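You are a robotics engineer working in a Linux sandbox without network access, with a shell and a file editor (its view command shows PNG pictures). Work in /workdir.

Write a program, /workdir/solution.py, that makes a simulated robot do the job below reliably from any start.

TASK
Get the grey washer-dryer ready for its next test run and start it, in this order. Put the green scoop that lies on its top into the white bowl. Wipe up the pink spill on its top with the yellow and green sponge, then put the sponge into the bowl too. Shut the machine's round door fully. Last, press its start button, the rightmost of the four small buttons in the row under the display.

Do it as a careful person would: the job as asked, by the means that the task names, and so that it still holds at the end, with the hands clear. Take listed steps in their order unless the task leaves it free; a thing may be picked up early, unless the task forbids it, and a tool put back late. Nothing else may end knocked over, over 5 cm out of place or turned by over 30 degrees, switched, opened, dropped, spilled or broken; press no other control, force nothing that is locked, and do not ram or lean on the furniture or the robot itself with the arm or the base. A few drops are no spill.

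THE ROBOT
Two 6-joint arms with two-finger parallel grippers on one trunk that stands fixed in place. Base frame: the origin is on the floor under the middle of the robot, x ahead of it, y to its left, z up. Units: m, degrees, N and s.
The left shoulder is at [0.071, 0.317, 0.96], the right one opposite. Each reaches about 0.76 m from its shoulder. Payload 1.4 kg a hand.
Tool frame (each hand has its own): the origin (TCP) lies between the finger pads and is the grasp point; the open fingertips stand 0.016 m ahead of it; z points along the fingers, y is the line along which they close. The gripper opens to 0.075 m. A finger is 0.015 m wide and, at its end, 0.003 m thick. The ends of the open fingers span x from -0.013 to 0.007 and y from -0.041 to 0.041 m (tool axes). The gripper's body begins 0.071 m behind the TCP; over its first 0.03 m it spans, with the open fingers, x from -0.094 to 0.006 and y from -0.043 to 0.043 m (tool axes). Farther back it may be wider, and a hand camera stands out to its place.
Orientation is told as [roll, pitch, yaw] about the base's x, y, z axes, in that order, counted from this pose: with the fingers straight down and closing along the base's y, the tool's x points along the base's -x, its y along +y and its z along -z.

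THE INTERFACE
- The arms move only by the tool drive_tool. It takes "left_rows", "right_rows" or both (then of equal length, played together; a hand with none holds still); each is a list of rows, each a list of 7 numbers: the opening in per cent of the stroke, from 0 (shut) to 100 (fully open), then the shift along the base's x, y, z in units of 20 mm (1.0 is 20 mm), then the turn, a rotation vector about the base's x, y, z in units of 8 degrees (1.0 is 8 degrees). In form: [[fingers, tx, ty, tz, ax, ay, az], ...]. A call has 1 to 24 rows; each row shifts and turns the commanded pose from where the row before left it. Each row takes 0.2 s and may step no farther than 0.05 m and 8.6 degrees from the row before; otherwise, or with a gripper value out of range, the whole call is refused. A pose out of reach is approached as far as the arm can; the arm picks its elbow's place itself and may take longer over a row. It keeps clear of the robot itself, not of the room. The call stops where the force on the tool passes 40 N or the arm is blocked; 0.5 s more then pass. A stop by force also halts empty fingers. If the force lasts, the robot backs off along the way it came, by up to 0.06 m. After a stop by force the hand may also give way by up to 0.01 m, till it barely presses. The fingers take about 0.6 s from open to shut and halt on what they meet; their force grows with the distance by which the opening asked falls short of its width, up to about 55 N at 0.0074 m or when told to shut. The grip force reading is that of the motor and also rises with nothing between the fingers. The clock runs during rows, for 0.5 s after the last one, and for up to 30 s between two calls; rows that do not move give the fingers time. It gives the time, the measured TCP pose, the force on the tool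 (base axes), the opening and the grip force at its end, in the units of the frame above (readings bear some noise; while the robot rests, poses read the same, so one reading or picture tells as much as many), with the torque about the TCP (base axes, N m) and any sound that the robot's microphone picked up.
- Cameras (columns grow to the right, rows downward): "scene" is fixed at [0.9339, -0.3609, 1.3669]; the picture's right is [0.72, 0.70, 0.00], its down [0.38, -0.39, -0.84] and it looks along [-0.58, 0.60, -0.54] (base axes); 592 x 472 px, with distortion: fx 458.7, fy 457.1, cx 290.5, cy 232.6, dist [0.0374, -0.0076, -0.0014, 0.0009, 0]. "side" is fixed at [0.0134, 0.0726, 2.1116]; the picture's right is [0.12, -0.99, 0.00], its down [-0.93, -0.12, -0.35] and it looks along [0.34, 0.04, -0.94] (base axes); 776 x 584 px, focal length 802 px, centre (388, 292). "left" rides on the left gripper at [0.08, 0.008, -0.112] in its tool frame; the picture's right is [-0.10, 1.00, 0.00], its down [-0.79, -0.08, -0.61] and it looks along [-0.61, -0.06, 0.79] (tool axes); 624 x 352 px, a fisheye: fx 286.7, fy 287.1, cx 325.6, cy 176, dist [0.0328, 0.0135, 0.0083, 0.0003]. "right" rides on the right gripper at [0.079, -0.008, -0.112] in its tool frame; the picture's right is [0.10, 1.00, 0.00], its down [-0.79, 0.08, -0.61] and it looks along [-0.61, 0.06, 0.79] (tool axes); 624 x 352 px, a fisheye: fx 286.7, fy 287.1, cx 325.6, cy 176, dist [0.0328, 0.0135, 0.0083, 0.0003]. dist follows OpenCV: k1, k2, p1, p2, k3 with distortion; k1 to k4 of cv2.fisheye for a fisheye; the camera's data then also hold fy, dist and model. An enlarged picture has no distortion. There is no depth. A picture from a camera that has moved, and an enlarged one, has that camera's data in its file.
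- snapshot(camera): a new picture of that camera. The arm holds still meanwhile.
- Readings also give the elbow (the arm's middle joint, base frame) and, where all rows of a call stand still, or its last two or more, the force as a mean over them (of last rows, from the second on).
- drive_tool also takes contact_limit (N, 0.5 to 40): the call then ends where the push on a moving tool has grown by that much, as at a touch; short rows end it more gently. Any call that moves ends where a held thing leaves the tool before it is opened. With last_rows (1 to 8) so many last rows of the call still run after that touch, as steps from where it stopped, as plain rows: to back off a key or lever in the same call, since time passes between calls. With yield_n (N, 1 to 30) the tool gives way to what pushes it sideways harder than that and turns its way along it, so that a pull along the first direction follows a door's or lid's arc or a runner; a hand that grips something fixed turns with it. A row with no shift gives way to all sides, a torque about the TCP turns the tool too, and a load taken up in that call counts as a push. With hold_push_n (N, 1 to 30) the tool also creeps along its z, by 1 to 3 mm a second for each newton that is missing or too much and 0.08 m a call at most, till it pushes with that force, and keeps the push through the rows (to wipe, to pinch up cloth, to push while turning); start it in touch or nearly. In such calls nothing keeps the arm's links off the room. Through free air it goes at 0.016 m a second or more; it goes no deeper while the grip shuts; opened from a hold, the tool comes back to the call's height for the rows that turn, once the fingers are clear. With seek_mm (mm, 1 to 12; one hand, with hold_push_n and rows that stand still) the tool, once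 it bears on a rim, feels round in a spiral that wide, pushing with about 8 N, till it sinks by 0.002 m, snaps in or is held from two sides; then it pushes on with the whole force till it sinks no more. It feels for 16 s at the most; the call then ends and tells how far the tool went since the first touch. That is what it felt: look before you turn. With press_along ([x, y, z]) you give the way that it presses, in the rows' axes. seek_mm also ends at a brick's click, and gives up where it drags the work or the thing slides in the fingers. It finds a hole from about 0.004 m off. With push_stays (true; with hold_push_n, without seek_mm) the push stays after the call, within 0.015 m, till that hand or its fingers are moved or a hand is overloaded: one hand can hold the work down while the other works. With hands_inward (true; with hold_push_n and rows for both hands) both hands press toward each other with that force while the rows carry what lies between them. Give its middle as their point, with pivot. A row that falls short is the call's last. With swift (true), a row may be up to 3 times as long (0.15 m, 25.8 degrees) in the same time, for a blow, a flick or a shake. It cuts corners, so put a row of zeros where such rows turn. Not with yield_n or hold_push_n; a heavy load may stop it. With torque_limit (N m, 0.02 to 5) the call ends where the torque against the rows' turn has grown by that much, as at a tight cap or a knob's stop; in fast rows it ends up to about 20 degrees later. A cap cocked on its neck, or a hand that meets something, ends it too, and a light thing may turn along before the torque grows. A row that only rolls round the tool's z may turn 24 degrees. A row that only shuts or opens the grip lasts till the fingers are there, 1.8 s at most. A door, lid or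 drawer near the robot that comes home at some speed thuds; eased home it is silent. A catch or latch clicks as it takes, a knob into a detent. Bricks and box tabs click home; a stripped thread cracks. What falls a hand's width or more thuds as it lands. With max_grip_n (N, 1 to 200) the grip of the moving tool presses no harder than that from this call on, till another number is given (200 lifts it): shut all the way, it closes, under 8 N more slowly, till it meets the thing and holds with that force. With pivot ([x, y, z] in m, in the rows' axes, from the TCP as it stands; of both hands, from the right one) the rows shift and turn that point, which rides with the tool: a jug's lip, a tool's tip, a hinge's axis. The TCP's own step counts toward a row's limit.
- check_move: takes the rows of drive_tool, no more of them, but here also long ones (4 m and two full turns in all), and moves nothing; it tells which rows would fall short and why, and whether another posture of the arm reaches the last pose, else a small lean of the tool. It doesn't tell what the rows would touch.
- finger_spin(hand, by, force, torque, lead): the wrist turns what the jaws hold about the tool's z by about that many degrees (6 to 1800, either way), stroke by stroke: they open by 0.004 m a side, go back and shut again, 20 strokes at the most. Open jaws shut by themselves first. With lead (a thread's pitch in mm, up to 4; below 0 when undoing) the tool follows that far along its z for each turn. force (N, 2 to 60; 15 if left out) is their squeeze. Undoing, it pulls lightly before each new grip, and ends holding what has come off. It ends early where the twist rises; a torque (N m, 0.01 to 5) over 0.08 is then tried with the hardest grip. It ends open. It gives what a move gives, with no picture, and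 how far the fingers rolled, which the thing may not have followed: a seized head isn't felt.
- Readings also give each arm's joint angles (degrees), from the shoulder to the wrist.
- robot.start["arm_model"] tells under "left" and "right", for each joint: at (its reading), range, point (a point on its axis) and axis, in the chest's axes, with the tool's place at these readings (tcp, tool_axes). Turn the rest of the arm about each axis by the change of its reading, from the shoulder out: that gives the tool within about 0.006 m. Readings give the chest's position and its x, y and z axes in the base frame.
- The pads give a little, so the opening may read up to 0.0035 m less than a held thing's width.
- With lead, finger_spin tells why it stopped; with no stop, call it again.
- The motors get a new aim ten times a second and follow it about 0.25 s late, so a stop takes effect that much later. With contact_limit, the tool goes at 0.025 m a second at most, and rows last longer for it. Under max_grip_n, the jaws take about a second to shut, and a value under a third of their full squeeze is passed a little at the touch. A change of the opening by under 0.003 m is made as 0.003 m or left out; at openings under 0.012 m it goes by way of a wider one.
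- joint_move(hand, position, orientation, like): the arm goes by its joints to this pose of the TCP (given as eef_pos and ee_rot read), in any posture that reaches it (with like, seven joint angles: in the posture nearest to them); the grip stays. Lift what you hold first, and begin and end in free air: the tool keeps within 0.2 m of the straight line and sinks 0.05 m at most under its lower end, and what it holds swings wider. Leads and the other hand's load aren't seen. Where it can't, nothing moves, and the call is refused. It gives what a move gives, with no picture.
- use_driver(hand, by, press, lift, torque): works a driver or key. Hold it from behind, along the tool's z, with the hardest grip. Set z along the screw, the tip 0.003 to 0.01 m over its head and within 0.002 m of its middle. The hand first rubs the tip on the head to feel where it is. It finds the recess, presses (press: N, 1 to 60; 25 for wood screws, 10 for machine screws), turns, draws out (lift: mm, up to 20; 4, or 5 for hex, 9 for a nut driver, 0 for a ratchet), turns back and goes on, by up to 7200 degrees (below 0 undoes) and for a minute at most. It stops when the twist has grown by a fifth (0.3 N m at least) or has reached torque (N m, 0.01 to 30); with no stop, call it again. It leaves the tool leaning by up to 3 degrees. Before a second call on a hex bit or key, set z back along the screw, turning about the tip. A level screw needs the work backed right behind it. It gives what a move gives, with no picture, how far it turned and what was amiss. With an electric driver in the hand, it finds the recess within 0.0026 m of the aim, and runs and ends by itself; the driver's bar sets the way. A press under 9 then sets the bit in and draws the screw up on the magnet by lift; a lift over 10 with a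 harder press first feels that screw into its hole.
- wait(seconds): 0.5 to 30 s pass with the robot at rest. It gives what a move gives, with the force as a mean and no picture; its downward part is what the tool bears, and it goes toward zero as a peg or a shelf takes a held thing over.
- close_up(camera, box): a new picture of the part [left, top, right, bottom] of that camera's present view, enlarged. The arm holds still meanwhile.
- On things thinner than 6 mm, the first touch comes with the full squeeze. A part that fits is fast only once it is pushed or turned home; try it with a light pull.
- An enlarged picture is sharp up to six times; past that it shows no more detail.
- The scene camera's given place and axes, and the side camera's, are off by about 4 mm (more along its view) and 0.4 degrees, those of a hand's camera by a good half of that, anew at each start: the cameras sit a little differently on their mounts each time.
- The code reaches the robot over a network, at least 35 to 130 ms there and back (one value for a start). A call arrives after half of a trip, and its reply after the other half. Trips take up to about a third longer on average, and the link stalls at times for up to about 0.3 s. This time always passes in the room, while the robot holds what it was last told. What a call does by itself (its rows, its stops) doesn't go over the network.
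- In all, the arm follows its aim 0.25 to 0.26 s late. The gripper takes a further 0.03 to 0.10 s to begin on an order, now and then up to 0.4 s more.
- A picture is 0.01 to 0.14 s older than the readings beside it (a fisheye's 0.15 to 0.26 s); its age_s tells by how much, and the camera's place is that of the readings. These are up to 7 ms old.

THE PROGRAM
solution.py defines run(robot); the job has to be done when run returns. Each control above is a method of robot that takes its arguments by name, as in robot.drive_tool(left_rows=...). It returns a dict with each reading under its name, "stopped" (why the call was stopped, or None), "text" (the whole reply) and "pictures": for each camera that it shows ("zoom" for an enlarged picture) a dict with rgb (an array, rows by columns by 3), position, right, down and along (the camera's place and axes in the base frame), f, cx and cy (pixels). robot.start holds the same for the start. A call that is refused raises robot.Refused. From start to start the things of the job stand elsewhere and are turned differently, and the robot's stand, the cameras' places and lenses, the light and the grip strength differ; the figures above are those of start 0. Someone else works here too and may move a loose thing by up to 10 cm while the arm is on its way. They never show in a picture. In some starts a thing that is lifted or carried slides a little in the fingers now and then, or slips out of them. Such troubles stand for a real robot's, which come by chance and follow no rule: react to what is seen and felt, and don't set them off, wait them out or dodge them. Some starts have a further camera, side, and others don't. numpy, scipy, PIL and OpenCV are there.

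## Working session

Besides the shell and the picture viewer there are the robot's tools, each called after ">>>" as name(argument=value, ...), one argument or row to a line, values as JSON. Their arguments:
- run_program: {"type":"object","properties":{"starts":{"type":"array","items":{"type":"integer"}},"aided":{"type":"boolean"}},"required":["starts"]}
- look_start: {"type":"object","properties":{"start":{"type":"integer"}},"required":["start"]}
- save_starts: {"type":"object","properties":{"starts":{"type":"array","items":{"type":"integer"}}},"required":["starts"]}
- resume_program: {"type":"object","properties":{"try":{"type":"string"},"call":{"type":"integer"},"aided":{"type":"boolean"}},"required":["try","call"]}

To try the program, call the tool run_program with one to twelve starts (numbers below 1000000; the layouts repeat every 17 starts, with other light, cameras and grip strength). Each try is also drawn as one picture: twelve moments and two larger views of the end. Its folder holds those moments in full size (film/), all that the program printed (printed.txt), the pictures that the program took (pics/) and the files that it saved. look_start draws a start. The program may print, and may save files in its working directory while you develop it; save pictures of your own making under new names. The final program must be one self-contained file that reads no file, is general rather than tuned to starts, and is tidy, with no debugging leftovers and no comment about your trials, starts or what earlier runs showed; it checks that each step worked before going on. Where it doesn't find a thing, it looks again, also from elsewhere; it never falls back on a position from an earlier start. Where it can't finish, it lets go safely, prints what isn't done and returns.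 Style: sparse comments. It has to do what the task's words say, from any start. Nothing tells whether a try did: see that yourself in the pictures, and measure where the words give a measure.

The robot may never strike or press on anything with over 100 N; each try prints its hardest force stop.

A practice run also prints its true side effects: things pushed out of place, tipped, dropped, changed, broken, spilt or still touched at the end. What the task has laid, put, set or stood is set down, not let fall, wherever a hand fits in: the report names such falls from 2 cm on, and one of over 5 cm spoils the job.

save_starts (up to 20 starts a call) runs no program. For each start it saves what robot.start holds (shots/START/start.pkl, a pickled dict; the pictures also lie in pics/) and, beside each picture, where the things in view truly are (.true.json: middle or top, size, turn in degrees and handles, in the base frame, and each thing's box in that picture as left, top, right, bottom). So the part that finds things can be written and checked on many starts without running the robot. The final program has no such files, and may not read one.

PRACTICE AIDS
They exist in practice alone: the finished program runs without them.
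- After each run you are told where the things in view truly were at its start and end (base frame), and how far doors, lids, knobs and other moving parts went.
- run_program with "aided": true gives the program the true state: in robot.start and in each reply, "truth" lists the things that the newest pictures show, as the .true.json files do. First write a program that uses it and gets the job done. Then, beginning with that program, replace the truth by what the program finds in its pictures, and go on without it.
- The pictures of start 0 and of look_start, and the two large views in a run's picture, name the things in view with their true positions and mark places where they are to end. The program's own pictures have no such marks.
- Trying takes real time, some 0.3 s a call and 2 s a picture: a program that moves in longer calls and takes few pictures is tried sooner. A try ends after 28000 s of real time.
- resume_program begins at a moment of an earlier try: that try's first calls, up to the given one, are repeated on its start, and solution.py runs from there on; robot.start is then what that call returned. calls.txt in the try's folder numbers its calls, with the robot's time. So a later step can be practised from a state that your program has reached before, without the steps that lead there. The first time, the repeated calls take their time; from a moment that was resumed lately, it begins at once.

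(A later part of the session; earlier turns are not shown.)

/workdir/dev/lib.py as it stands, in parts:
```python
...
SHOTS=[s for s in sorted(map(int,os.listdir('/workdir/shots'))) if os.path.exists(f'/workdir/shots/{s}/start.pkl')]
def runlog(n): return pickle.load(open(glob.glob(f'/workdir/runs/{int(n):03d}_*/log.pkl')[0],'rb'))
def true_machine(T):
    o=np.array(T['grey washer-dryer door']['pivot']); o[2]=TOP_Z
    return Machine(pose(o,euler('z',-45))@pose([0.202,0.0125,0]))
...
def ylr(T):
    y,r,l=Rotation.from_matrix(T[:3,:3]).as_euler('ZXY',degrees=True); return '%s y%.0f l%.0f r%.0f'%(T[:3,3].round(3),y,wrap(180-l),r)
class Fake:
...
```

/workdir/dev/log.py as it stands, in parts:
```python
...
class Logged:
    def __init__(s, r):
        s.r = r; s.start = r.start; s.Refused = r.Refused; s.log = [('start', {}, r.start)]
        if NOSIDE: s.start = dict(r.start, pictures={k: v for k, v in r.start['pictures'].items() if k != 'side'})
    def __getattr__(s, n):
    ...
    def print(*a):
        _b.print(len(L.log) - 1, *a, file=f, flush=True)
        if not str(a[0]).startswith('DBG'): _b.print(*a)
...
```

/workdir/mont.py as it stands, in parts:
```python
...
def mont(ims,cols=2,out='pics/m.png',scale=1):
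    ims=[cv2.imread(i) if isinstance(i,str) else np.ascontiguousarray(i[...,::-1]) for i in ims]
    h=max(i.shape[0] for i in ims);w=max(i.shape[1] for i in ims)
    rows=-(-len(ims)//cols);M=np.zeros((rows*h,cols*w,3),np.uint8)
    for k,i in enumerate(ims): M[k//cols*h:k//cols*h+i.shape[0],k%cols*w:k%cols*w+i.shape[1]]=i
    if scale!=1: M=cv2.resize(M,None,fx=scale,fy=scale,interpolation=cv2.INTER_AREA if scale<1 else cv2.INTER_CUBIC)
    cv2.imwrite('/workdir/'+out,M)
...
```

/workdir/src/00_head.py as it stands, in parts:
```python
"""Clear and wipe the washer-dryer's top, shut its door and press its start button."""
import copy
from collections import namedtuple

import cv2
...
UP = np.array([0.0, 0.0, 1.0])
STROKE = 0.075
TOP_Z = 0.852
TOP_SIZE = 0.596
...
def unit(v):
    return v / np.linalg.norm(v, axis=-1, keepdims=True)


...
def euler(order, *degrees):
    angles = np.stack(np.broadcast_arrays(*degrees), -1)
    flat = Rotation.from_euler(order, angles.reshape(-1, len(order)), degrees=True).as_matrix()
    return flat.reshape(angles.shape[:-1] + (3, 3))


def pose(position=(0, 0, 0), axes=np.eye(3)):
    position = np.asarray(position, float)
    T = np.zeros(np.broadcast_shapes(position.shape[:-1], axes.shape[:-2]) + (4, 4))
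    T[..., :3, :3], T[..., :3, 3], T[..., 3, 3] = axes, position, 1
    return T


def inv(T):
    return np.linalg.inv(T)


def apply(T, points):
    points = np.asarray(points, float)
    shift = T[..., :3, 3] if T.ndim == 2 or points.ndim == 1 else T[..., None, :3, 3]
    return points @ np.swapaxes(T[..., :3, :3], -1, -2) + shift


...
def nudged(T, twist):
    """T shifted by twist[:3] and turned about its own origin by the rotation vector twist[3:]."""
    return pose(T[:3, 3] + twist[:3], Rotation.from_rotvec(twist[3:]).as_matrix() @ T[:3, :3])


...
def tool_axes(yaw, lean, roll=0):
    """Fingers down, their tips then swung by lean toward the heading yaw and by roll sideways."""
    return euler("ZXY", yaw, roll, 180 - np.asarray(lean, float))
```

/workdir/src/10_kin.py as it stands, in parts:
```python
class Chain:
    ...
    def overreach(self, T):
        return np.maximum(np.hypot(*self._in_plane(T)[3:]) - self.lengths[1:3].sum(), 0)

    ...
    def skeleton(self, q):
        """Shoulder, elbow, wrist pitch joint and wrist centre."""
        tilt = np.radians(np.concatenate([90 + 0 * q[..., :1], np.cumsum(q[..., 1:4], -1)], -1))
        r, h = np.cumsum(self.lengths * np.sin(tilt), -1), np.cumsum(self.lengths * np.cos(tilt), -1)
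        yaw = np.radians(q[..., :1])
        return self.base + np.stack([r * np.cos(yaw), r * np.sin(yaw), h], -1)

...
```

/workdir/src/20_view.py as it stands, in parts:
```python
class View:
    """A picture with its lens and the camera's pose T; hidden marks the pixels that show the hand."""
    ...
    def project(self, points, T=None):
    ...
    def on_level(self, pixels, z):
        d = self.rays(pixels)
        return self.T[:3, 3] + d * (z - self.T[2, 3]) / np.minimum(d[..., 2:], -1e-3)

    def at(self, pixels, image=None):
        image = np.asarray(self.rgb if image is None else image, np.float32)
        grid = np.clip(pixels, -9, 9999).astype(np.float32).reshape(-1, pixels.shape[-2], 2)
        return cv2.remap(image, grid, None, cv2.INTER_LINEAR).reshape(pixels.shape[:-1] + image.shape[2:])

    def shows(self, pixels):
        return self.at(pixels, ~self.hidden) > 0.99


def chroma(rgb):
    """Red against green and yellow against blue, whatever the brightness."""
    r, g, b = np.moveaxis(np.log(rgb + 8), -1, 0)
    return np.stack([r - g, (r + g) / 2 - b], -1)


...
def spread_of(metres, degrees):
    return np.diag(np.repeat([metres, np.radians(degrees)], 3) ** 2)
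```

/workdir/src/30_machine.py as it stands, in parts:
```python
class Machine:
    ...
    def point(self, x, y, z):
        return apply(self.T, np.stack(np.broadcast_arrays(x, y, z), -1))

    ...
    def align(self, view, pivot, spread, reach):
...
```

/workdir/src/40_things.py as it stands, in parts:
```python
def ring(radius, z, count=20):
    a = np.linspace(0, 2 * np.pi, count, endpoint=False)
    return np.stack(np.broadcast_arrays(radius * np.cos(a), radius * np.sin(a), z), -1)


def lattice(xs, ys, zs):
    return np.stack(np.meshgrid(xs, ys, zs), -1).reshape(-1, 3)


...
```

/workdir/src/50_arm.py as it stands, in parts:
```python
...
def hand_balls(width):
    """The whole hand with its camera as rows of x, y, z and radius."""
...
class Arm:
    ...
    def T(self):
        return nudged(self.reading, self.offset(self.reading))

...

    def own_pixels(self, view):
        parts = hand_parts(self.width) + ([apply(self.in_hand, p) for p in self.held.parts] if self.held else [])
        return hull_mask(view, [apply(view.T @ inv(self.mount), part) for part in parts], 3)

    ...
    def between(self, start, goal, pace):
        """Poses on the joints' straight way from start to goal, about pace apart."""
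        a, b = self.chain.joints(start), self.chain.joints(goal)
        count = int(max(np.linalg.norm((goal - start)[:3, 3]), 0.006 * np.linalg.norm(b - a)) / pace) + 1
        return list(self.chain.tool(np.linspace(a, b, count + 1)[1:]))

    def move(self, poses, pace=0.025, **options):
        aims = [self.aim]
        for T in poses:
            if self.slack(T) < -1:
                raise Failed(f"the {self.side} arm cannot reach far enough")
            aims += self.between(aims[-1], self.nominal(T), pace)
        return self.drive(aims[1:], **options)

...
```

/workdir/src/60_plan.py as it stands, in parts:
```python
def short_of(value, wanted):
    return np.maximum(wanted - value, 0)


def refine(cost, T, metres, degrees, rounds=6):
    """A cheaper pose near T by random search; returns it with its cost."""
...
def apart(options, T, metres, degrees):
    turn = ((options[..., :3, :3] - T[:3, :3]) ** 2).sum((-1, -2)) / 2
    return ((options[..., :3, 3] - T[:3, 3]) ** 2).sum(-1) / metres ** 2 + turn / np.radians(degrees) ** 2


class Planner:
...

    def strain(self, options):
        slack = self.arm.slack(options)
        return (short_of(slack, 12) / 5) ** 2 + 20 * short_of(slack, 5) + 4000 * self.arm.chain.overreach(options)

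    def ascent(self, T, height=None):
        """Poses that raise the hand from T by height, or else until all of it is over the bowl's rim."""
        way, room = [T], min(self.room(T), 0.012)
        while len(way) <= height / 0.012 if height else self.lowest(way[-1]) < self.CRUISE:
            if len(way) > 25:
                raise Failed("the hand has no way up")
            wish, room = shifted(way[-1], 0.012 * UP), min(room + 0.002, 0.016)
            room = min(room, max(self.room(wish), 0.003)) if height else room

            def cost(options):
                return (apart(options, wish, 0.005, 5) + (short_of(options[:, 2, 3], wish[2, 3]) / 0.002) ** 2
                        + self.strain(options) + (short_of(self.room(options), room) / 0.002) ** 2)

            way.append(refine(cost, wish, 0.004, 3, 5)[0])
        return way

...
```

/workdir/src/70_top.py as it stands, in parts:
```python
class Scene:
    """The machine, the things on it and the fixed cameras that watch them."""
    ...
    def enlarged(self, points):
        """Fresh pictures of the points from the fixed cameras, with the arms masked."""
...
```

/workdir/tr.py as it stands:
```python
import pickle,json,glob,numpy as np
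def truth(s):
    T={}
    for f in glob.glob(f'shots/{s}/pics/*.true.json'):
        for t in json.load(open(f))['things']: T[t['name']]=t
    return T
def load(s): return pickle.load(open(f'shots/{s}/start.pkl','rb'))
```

>>> run_program(
  starts=[1],
)

```text
start 1: the program ran to its end; ended at 174 s after 111 calls; force stops 0; side effects: sponge is still touched; picture: runs/005_start1/film.png
truly, at the start (base frame, m): powder scoop middle [0.687, 0.474, 0.866], turned -45.0 degrees; weighing bowl middle [0.662, 0.301, 0.902], turned -45.0 degrees; sponge middle [0.429, 0.492, 0.868]; grey washer-dryer door middle [0.373, 0.192, 0.552], turned to 25.0 degrees (shut 0.0, open 135.0); grey washer-dryer start button middle [0.475, 0.213, 0.784], slid to -0.0 (shut 0.0, open 0.002); slim washer power button middle [-0.002, 0.746, 0.801], slid to -0.0 (shut 0.0, open 0.002); slim washer prewash button middle [-0.026, 0.77, 0.799], slid to -0.0 (shut 0.0, open 0.002); slim washer rinse plus button middle [-0.026, 0.77, 0.778], slid to -0.0 (shut 0.0, open 0.002); grey washer-dryer program dial middle [0.347, 0.327, 0.797], turned to 45.0 degrees (shut 0.0, open 315.0); grey washer-dryer delay button middle [0.403, 0.285, 0.784], slid to -0.0 (shut 0.0, open 0.002); slim washer temperature dial middle [-0.113, 0.846, 0.762], turned to 30.0 degrees (shut -90.0, open 90.0); grey washer-dryer rinse plus button middle [0.427, 0.261, 0.784], slid to -0.0 (shut 0.0, open 0.002); masking tape strip middle [0.436, 0.254, 0.831], turned -45.0 degrees
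truly, at the end (base frame, m): powder scoop middle [0.663, 0.292, 0.87], turned 35.0 degrees; weighing bowl middle [0.662, 0.301, 0.902], turned -45.0 degrees; sponge middle [0.657, 0.305, 1.006]; grey washer-dryer door middle [0.373, 0.192, 0.552], turned to 25.0 degrees (shut 0.0, open 135.0); grey washer-dryer start button middle [0.475, 0.213, 0.784], slid to -0.0 (shut 0.0, open 0.002); grey washer-dryer drum light button middle [0.562, 0.126, 0.814], slid to -0.0 (shut 0.0, open 0.002); masking tape strip middle [0.436, 0.254, 0.831], turned -45.0 degrees; grey washer-dryer spin dial middle [0.522, 0.157, 0.796], turned to 30.0 degrees (shut -90.0, open 90.0); grey washer-dryer prewash button middle [0.451, 0.237, 0.784], slid to -0.0 (shut 0.0, open 0.002); grey washer-dryer rinse plus button middle [0.427, 0.261, 0.784], slid to -0.0 (shut 0.0, open 0.002); grey washer-dryer delay button middle [0.403, 0.285, 0.784], slid to -0.0 (shut 0.0, open 0.002); grey washer-dryer program dial middle [0.347, 0.327, 0.797], turned to 45.0 degrees (shut 0.0, open 315.0)
truly, parts that move: grey washer-dryer door turns from 0 (shut) to 135 (open) degrees: 25 at the start, 25 to 25 on the way, 25 at the end; grey washer-dryer start button slides from 0 (shut) to 2 (open) mm: -0 at the start, -0 to -0 on the way, -0 at the end; slim washer power button slides from 0 (shut) to 2 (open) mm: -0 at the start, -0 to -0 on the way, -0 at the end; slim washer prewash button slides from 0 (shut) to 2 (open) mm: -0 at the start, -0 to -0 on the way, -0 at the end; slim washer rinse plus button slides from 0 (shut) to 2 (open) mm: -0 at the start, -0 to -0 on the way, -0 at the end; grey washer-dryer program dial turns from 0 (shut) to 315 (open) degrees: 45 at the start, 45 to 45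 on the way, 45 at the end; grey washer-dryer delay button slides from 0 (shut) to 2 (open) mm: -0 at the start, -0 to -0 on the way, -0 at the end; slim washer temperature dial turns from -90 (shut) to 90 (open) degrees: 30 at the start, 30 to 30 on the way, 30 at the end
```

```bash
cd /workdir; cut -c1-170 runs/005_start1/dbg.txt | sed 's/DBG //'; cat > dev/show.py <<'E'
from lib import *
L=runlog(sys.argv[1]); cam=sys.argv[2]; a,b=int(sys.argv[3]),int(sys.argv[4]); W=int(sys.argv[5]) if len(sys.argv)>5 else 400; ims=[]
for i,(n,k,r) in enumerate(L):
    if a<=i<=b and k.get('camera') in cam.split(','):
        im=list(r['pictures'].values())[0]['rgb']; s=W/max(im.shape); im=cv2.resize(im,None,fx=s,fy=s,interpolation=cv2.INTER_AREA); cv2.putText(im,str(i),(3,16),0,.55,(255,0,0),2); ims.append(im)
mont(ims,min(len(ims),max(1,1650//W)))
E
python3 dev/show.py 5 left 0 200 330
```

```text
3 bowl [0.6582 0.3027 0.852 ] off [-0.0115  0.0029 -0.0027  0.0206  0.026   0.055 ]
9 bowl [0.6577 0.3022 0.852 ] off [-0.0119  0.0044  0.009  -0.0123 -0.0324  0.0614]
9 spot scoop 0.9476913141750081 [[0.6965, 0.7175, 0.0, 0.6755], [-0.7175, 0.6965, 0.0, 0.4839], [0.0, 0.0, 1.0, 0.8679]]
12 track scoop 0.91 [-0.0001 -0.0002 -0.0017  0.      0.      0.0292]
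17 at 3 [ 0.0015  0.0002  0.0019  0.0006 -0.0027  0.0008] [-0.1 -0.8  0.6]
18 track scoop 0.94 [-0.0033  0.001   0.001   0.      0.     -0.0001]
23 at 1 [-0.0008 -0.0004 -0.0029 -0.0019  0.0046 -0.0035] [ 1.6 -0.2 -2.1]
24 track scoop 0.92 [ 0.0025  0.0006 -0.0014  0.      0.      0.0255]
28 at 0 [-0.0004  0.0006 -0.0019 -0.0027  0.0048  0.0027] [-6.7 -2.3 -0.7]
31 track scoop 0.96 [-0.0025  0.0022 -0.0003  0.0435  0.0267  0.0142]
31 hold 0.0152
34 bowl [0.6577 0.3022 0.852 ] off [-0.0102  0.0009  0.002  -0.0205 -0.0127  0.0626]
37 track scoop 0.99 [-0.0005 -0.0005 -0.0009 -0.0206 -0.0107 -0.0002]
37 hold 0.0152
40 bowl [0.6587 0.3027 0.852 ] off [-0.0083 -0.0009  0.0052 -0.0189 -0.0429  0.0654]
42 placed [-0.001   0.0002 -0.0004 -0.      0.0015  0.0006] [-4.3  0.3 -0.3] [0.6434 0.2945 0.8834]
49 bowl [0.6582 0.3027 0.852 ] off [-0.0083 -0.0011  0.0053 -0.0201 -0.046   0.065 ]
49 spill 54204 557
49 spill 55477 0
49 spill 12250 0
53 bowl [0.6582 0.3027 0.852 ] off [-0.0085 -0.0025  0.0042  0.0204 -0.0467  0.0608]
53 spill 66002 952
53 spill 50888 635
53 spill 43925 949
58 bowl [0.6577 0.3027 0.852 ] off [-0.0082  0.0011  0.0026  0.0334 -0.0263  0.0582]
58 spot sponge 0.969322786031256 [[-0.7076, -0.7066, 0.0, 0.4213], [0.7066, -0.7076, 0.0, 0.4907], [0.0, 0.0, 1.0, 0.8667]]
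61 track sponge 0.97 [ 0.0007 -0.0007  0.0005  0.      0.      0.0006]
63 at 3 [ 0.0003  0.0004  0.0002 -0.0007  0.0001  0.0025] [-2.3 -0.7  0.9]
64 track sponge 0.98 [ 0.0008 -0.0002 -0.0007  0.      0.     -0.0017]
66 at 1 [ 0.0002 -0.0002 -0.0001  0.0018 -0.001  -0.003 ] [-2.1 -0.7  0.1]
67 track sponge 0.97 [ 0.0009 -0.0013 -0.0003  0.      0.     -0.0033]
69 at 0 [-0.0003 -0.0004 -0.0008 -0.0011 -0.0023  0.0015] [-3.8 -2.1 -0.4]
72 track sponge 0.89 [ 0.0006  0.0007 -0.0059  0.1782 -0.11   -0.0027]
72 hold 0.0244
75 down [ 0.0001  0.0005 -0.0021 -0.0023 -0.0025  0.008 ] [3.  2.  1.6] None
77 end [ 0.0035  0.0038 -0.0043  0.0077 -0.0148 -0.0037] [2.2 1.7 0.2] None 0.0244
83 down [ 0.0002  0.0013 -0.002   0.0007 -0.0034  0.0041] [1.  0.9 0.9] None
85 end [ 0.0038  0.0052 -0.0048  0.0065 -0.018  -0.0067] [4.2 1.5 0.9] None 0.0244
89 track sponge 0.88 [ 0.0003 -0.001  -0.0019  0.0187  0.0296 -0.0194]
89 hold 0.0241
93 bowl [0.6582 0.3022 0.852 ] off [-0.0077 -0.0014  0.002   0.0225 -0.0166  0.0662]
93 spill 68997 0
93 spill 50450 0
93 spill 36851 0
96 bowl [0.6582 0.3022 0.852 ] off [-0.0075 -0.0014  0.0021  0.0222 -0.0164  0.0662]
98 track sponge 0.91 [ 0.0001 -0.0027 -0.0008 -0.0001 -0.0985 -0.0406]
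98 hold 0.0241
101 bowl [0.6582 0.2997 0.852 ] off [-0.0057 -0.0041  0.0065 -0.0117 -0.0446  0.0722]
104 placed [-0.0011  0.0006 -0.0004  0.0045  0.0044 -0.0032] [-4.5  0.1 -0.4] [0.657  0.3005 0.9118]
111 bowl [0.6585 0.3019 0.852 ] off [-0.007  -0.0046  0.0051 -0.0153 -0.0371  0.072 ]
```

View /workdir/pics/m.png

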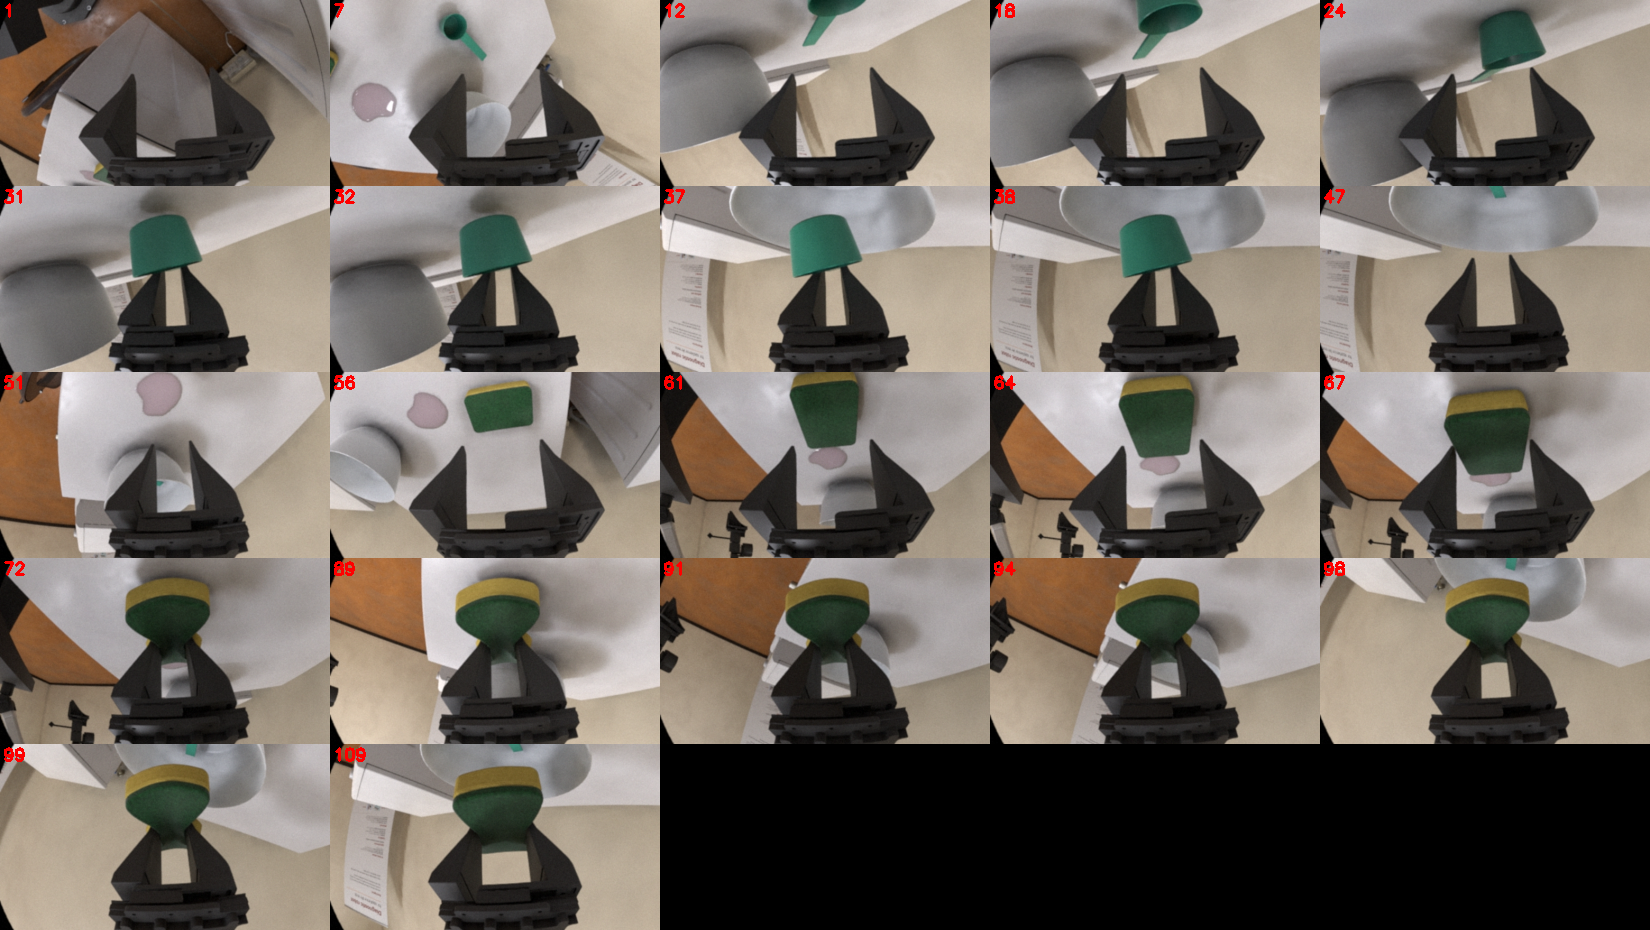

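```bash
cd /workdir; python3 - <<'E'
import sys; sys.path.insert(0,'dev')
from lib import *
L=runlog(5)
mont([cv2.resize(L[i][2]['pictures']['zoom']['rgb'],(540,410)) for i in(43,44,78,86,93,105)],3)
E
```

```text
(no output)
```

View /workdir/pics/m.png

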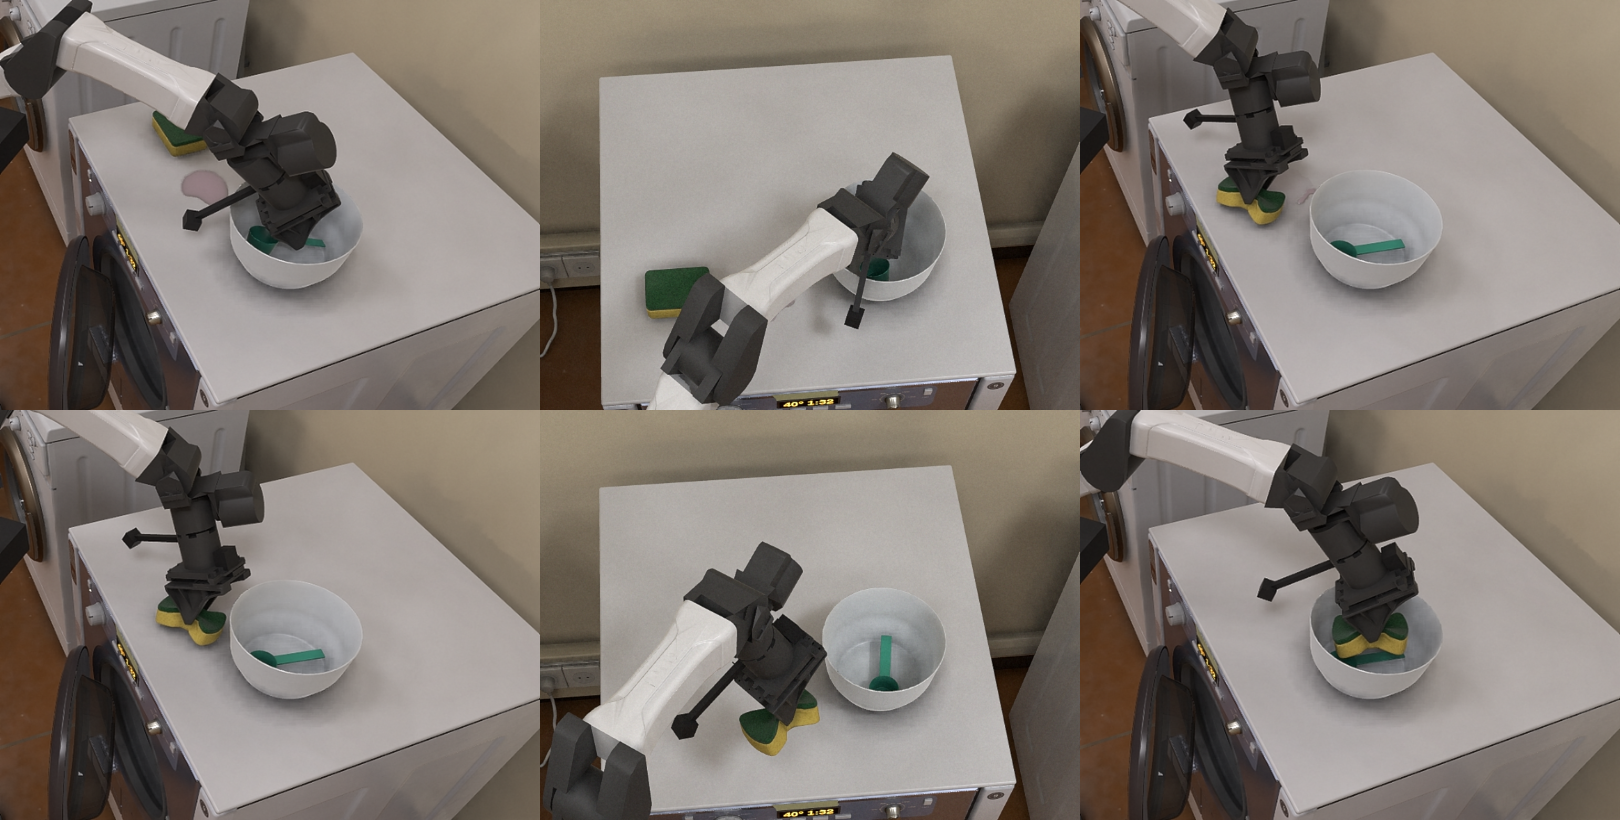

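```bash
cd /workdir; cat > dev/a9.py <<'E'
from lib import *
L=runlog(3); M=true_machine(truth(0))
pics=[r['pictures'] for n,k,r in L if n=='snapshot']
v=View(pics[-1]['side']); print('beam',v.on_level([[215,465],[735,530],[157,459]],0.893))
v=View(pics[-2]['scene']); print('beam top/bottom',v.on_level([[288,168]],0.893), v.project([[0.15,0.42,0.893],[0.15,0.42,0.84]]))
v=View(pics[4]['right']); im=v.at(v.project(M.point(np.arange(-0.32,0.32,0.0005),0,np.arange(0.02,-0.16,-0.0005)[:,None])))
out=[np.clip(im*2,0,255).astype(np.uint8)]
acc=[];acc2=[]
for s in SHOTS:
    r=load(s); M=true_machine(truth(s)); D=M.T@pose([-0.202,-0.0125,-0.3],euler('z',-25))
    for c in('scene','side'):
        v=View(r['pictures'][c]); v.T=nudged(v.T,M.align(v,v.T,spread_of(0.006,0.5),15)[0]); e=unit(apply(inv(D),v.T[:3,3])-[0.2,0,0])
        if c=='scene' and e[1]>0.3: acc.append(v.at(v.project(apply(D,np.stack(np.broadcast_arrays(np.arange(-0.05,0.5,0.0015),-0.01,np.arange(0.25,-0.25,-0.0015)[:,None]),-1)))))
        if c=='side' and abs(e[1])<0.1: acc2.append(v.at(v.project(apply(D,np.stack(np.broadcast_arrays(np.arange(-0.05,0.5,0.0015),np.arange(0.25,-0.25,-0.0015)[:,None],0),-1)))))
m=np.clip(np.hstack([np.mean(acc,0),np.mean(acc2,0)])*1.8,0,255).astype(np.uint8)
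for x in(0,0.1,0.2,0.3,0.4):
    for o in(0,367): m[::4,o+int((x+.05)/.0015)]=(0,255,0)
for z in(-.2,-.1,0,.1,.2): m[int((.25-z)/.0015),::4]=(0,255,0)
mont(out+[m],1)
E
python3 dev/a9.py
```

```text
beam [[ 0.1533  0.3508  0.893 ]
 [ 0.1557 -0.4205  0.893 ]
 [ 0.1512  0.4391  0.893 ]]
beam top/bottom [[0.2235 0.3642 0.893 ]] [[282.7262 152.92  ]
 [282.8988 171.5953]]
```

View /workdir/pics/m.png

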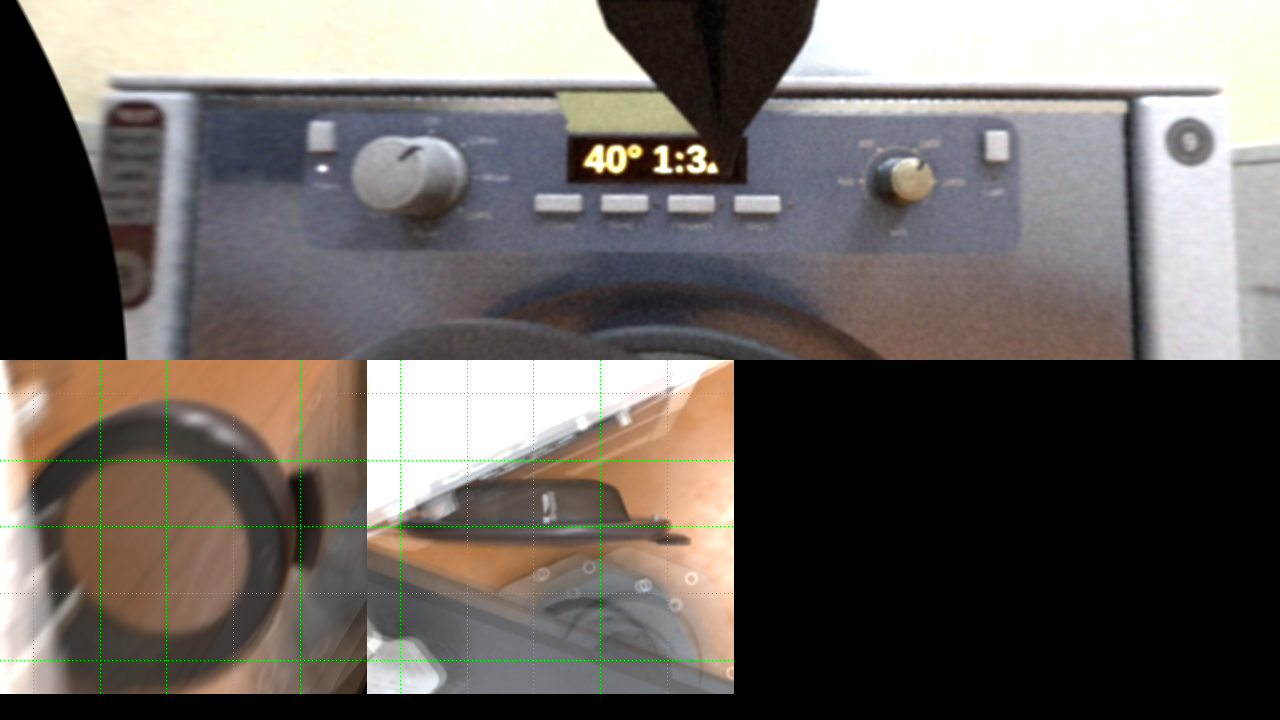

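```bash
cd /workdir; cat > src/80_front.py <<'E'


def box_distance(points, low, high):
    out = np.maximum(np.subtract(low, points), np.subtract(points, high))
    return np.linalg.norm(np.maximum(out, 0), axis=-1) + np.minimum(out.max(-1), 0)


class Door:
    """The round door; its own frame is at its middle, with x away from the hinge and y into the machine."""

    HINGE, RADIUS, RING, FACE = (-0.202, -0.0125, -0.3), 0.2, 0.169, -0.022

    def __init__(self, machine):
        self.machine = machine

    def frame(self, angle):
        return self.machine.T @ pose(self.HINGE, euler("z", -angle)) @ pose([self.RADIUS, 0, 0])

    def distance(self, points, angle):
        local = apply(inv(self.frame(angle)), points)
        round_part = np.stack([np.hypot(local[..., 0], local[..., 2]), local[..., 1]], -1)
        return np.minimum(box_distance(round_part, [-1, self.FACE], [self.RADIUS, 0.07]),
                          box_distance(local, [0.18, -0.03, -0.075], [0.235, 0, 0.075]))

    def evidence(self, views, angles):
        """For each angle, how much of the dark ring's outline the pictures show there."""
        spokes = ring(1.0, 0.0, 60)[:, [0, 2, 1]]
        frames, total = self.frame(angles), 0
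        middle = apply(frames, self.RING * spokes + [0, -0.007, 0])
        radial, axial = spokes @ frames[:, :3, :3].swapaxes(1, 2), frames[:, None, :3, 1]
        for view in views:
            sight = apply(inv(self.machine.T), middle + np.linspace(0, 0.6, 40)[:, None, None, None] * (view.T[:3, 3] - middle))
            clear = box_distance(sight, [-0.31, 0, -1], [0.31, TOP_SIZE, 0.01]).min(0) > 0
            across = unit(np.cross(np.cross(radial, axial), middle - view.T[:3, 3]))
            half = np.hypot(0.028 * (across * radial).sum(-1), 0.016 * (across * axial).sum(-1))[..., None]
            for sign in (1, -1):
                inner, outer = (view.project(middle + sign * across * (half + d)) for d in (-0.007, 0.007))
                step = np.maximum(np.log((view.at(outer)[..., 0] + 8) / (view.at(inner)[..., 0] + 8)) - 0.1, 0)
                total = total + (step / (step + 0.2) * clear * view.shows(inner) * view.shows(outer)).sum(1)
        return total


class Panel:
    """The row of four buttons under the lit display."""

    PITCH, MIDDLE = 0.034, (-0.003, -0.0025, -0.068)

    def __init__(self, machine):
        self.machine = machine
        self.buttons = apply(machine.T, self.MIDDLE + lattice(self.PITCH * np.arange(-1.5, 2), [0], [0]))
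        self.seen = None

    def flat(self, view, xs, zs):
        points = self.machine.point(xs, self.MIDDLE[1], zs[:, None])
        pixels = view.project(points)
        return view.at(pixels), view.shows(pixels)

    def find_row(self, view):
        """The four buttons' pixels from left to right, or None."""
        step = 0.0005
        xs, zs = np.arange(-0.16, 0.16, step), np.arange(-0.15, 0.01, step)
        colour, shown = self.flat(view, xs, zs)
        grey = cv2.GaussianBlur(np.log(colour.mean(-1) + 8), (0, 0), 1.0)
        yellow = chroma(colour)[..., 1]
        digits = shown & (yellow > 0.35) & (grey - ndimage.minimum_filter(grey, 15) > 0.8)
        raised = grey - ndimage.grey_opening(ndimage.grey_closing(grey, 5), (1, 75))
        for level in (0.25, 0.18, 0.33):
            mask = ndimage.binary_opening(shown & (raised > level) & (yellow < 0.25), np.ones((7, 21)))
            labels, keys = ndimage.label(mask)[0], []
            for label, (rows, columns) in enumerate(ndimage.find_objects(labels), 1):
                if 0.016 < step * (columns.stop - columns.start) < 0.033 and step * (rows.stop - rows.start) < 0.017:
                    keys.append([xs[0], zs[0]] + step * np.argwhere(labels == label).mean(0)[::-1])
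            for row in map(np.array, itertools.combinations(sorted(keys, key=lambda key: key[0])[:14], 4)):
                gaps = np.diff(row, axis=0)
                above = (abs(xs - row[:, 0].mean()) < 0.045) & (abs(zs - row[:, 1].mean() - 0.023) < 0.012)[:, None]
                if (abs(gaps - gaps.mean(0)).max() < 0.003 and np.linalg.norm(gaps.mean(0) - [self.PITCH, 0]) < 0.008
                        and (digits & above).sum() > 100):
                    return view.project(self.machine.point(row[:, 0], self.MIDDLE[1], row[:, 1]))
        return None

    def align(self, view, pivot, spread, reach):
        self.seen = self.find_row(view)
        if self.seen is None:
            return np.zeros(6), np.zeros((6, 6)), 0
        root, mount = np.linalg.cholesky(spread), inv(pivot) @ view.T

        def residuals(x):
            return np.r_[(view.project(self.buttons, nudged(pivot, root @ x) @ mount) - self.seen).ravel() / 0.4, x]

        result = least_squares(residuals, np.zeros(6))
        slope = result.jac[:8] @ inv(root)
        return root @ result.x, slope.T @ slope, 100


class FrontWork:
    """The right arm's part: the door and the start button."""

    def __init__(self, scene):
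        self.scene, self.arm, self.machine = scene, scene.arms["right"], scene.machine
        self.door, self.panel = Door(self.machine), Panel(self.machine)
        self.inward = self.machine.T[:3, 1]
        self.heading = np.degrees(np.arctan2(self.inward[1], self.inward[0]))
        self.home, self.angle = self.arm.T, 0
        hand = hand_balls(0)
        self.hand = hand[hand[:, 2] < -0.025]

    def room(self, options, angle):
        """Clearance of the arm and the hand, but for its fingertips, from the machine and the robot's stand."""
        joints = self.arm.chain.skeleton(self.arm.chain.joints(options))
        links = np.concatenate([np.linspace(joints[:, i], joints[:, i + 1], n, axis=1) for i, n in ((1, 9), (2, 3))], 1)
        points = np.concatenate([apply(options, self.hand[:, :3]), links], 1)
        gaps = [self.door.distance(points, angle),
                box_distance(apply(inv(self.machine.T), points), [-0.3, -0.01, -1], [1.2, TOP_SIZE, 0]),
                box_distance(points, [-0.1, -0.44, 0.79], [0.16, 0.44, 0.87]),
                np.linalg.norm(points[..., :2], axis=-1) - 0.09]
        return (np.min(gaps, 0) - np.r_[self.hand[:, 3], [0.04] * 12]).min(1)

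    def trouble(self, options, angle, wanted=0.02):
        return self.arm.strain(options) + (short_of(self.room(options, angle), wanted) / 0.003) ** 2

    def travel(self, goal, depth=3):
        way = np.array(self.arm.between(self.arm.T, goal, 0.015))
        room = self.room(way, self.angle)
        if depth and room.min() < min(0.02, room[0], room[-1]) - 0.004:
            tight = way[room.argmin()]
            via = refine(lambda options: apart(options, tight, 0.03, 15) + self.trouble(options, self.angle, 0.04), tight, 0.025, 8)[0]
            self.travel(via, depth - 1)
            self.travel(goal, depth - 1)
        else:
            self.arm.move([goal])

    def pointing(self, point, lean):
        return pose(point, tool_axes(self.heading, lean)) @ pose(-FINGERTIP)

    def door_angle(self):
        angles = np.arange(0.0, 100)
        reach = apply(self.door.frame(angles[::20]), lattice([-0.22, 0.25], [0], [-0.22, 0.22])).reshape(-1, 3)
        evidence = self.door.evidence(self.scene.enlarged(reach), angles)
        print('DBG door', angles[evidence.argmax()], evidence.max().round(1), evidence[:8].round(1))
        return angles[evidence.argmax()]

    def swing(self, angles):
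        """Poses that keep the fingertips on the door's ring, near its free edge, through the angles."""
        spot = euler("y", -25) @ [Door.RING, Door.FACE, 0]
        T, way = self.pointing(apply(self.door.frame(0), spot), 75), []
        for angle in angles[::-1]:
            point, last = apply(self.door.frame(angle), spot), T

            def touching(options):
                return pose(point, options[..., :3, :3]) @ pose(-FINGERTIP)

            def cost(options):
                return apart(options, last, 1, 8) + self.trouble(touching(options), angle)

            T = touching(refine(cost, last, 0, 6)[0])
            way.append(T)
        return way[::-1]
E
python3 - <<'E'
s=open('/workdir/src/60_plan.py').read()
a=s.index('    def strain'); b=s.index('    def ascent')
s=s[:a]+s[b:]; s=s.replace('self.strain(','self.arm.strain(')
open('/workdir/src/60_plan.py','w').write(s)
s=open('/workdir/src/50_arm.py').read()
s=s.replace('''    def own_pixels''','''    def strain(self, options):
        slack = self.slack(options)
        return (short_of(slack, 12) / 5) ** 2 + 20 * short_of(slack, 5) + 4000 * self.chain.overreach(options)

    def own_pixels''')
open('/workdir/src/50_arm.py','w').write(s)
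s=open('/workdir/src/00_head.py').read()
s=s.replace('import copy\n','import copy\nimport itertools\n').replace('STROKE =','FINGERTIP = np.array([-0.002, 0.0, 0.0165])\nSTROKE =')
open('/workdir/src/00_head.py','w').write(s)
E
cat > dev/a10.py <<'E'
from lib import *
A=np.arange(0.,100)
for c in('scene','side'):
  o=[]
  for s in SHOTS:
    r=load(s); M=true_machine(truth(s)); v=View(r['pictures'][c]); v.T=nudged(v.T,M.align(v,v.T,spread_of(0.006,0.5),15)[0])
    e=Door(M).evidence([v],A); o.append('%d:%.0f/%.0f'%(e.argmax(),e.max(),e[abs(A-25)>6].max()))
  print(c,*o)
for s in(0,1,2,3):
    sc=Scene(Fake(load(s))); F=FrontWork(sc); A=np.array([33,25,15,5,0,-5.]); W=F.swing(A)
    for a,T in list(zip(A,W))[::2]+[(A[-1],W[-1])]: print(s,a,ylr(T),'slack %.0f room %.3f'%(F.arm.slack(T),F.room(T[None],a)[0]))
    for d in(0.12,0.06,0): T=F.pointing(F.panel.buttons[3]-d*F.inward,80); print('   btn',d,'slack %.0f room %.3f %.3f'%(F.arm.slack(T),F.room(T[None],0)[0],F.room(T[None],25)[0]),end='')
    print()
L=runlog(3); P=Panel(true_machine(truth(0)))
for n,k,r in L[1:]:
    if 'right' in r['pictures']: print(P.find_row(View(r['pictures']['right'])).round(1).tolist())
E
python3 dev/a10.py
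```

```text
scene 23:63/38 23:31/25 23:54/34 23:69/41 23:65/53 23:65/33 23:47/23 23:50/27 23:40/26 22:66/39 23:36/26 23:47/30 23:51/29 23:65/40 23:42/26 24:33/26 23:49/32 23:49/33 23:53/35 23:57/32 23:26/25 23:37/25 23:69/37 24:26/20 23:44/24 23:53/32 23:41/25 23:39/24 23:51/30 23:51/31 39:31/31 23:43/30 23:53/32 23:44/22 25:39/22 23:49/28
side 24:43/24 23:43/21 23:44/22 1:41/41 24:39/19 24:48/29 23:32/19 23:39/27 22:37/31 23:38/21 24:43/23 23:44/22 24:53/28 24:38/21 24:53/31 23:39/35 24:41/22 23:40/21 23:37/26 23:32/23 23:43/24 24:40/22 24:39/24 23:40/19 24:32/19 24:41/23 23:44/23 23:39/19 24:38/20 23:32/23 23:45/24 24:36/20 24:38/21 23:42/27 23:34/20 23:31/23
0 33.0 [ 0.3   -0.018  0.631] y50 l53 r21 slack 8 room 0.015
0 15.0 [0.401 0.017 0.629] y46 l63 r1 slack 10 room 0.021
0 0.0 [0.477 0.069 0.626] y45 l75 r-0 slack 12 room 0.031
0 -5.0 [0.499 0.09  0.626] y45 l75 r0 slack 19 room 0.025
   btn 0.12 slack -2 room -0.008 -0.008   btn 0.06 slack 10 room 0.033 0.033   btn 0 slack 22 room 0.029 -0.019
1 33.0 [0.328 0.021 0.63 ] y49 l58 r5 slack 9 room 0.017
1 15.0 [0.431 0.055 0.627] y45 l69 r0 slack 11 room 0.027
1 0.0 [0.507 0.106 0.626] y45 l75 r0 slack 23 room 0.031
1 -5.0 [0.53  0.128 0.626] y45 l75 r0 slack 25 room 0.025
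   btn 0.12 slack 8 room 0.022 0.022   btn 0.06 slack 20 room 0.059 0.035   btn 0 slack 31 room 0.029 -0.019
2 33.0 [0.301 0.053 0.631] y52 l57 r14 slack 12 room 0.015
2 15.0 [0.403 0.087 0.627] y44 l70 r-0 slack 11 room 0.027
2 0.0 [0.479 0.138 0.626] y45 l75 r0 slack 23 room 0.031
2 -5.0 [0.502 0.16  0.626] y45 l75 r0 slack 25 room 0.025
   btn 0.12 slack 11 room 0.000 0.000   btn 0.06 slack 22 room 0.038 0.035   btn 0 slack 34 room 0.029 -0.019
3 33.0 [0.236 0.057 0.632] y65 l48 r22 slack 25 room 0.012
3 15.0 [0.334 0.091 0.629] y51 l64 r5 slack 11 room 0.019
3 0.0 [0.409 0.143 0.626] y45 l75 r0 slack 13 room 0.031
3 -5.0 [0.431 0.164 0.626] y45 l75 r0 slack 21 room 0.025
   btn 0.12 slack 8 room -0.046 -0.046   btn 0.06 slack 18 room -0.020 -0.020   btn 0 slack 29 room 0.019 -0.019
[[459.2, 102.7], [439.6, 99.1], [419.4, 95.6], [397.8, 92.4]]
[[403.3, 117.2], [373.6, 113.7], [342.7, 110.6], [310.9, 107.6]]
[[443.7, 130.1], [400.7, 124.6], [354.0, 119.5], [304.7, 115.4]]
```

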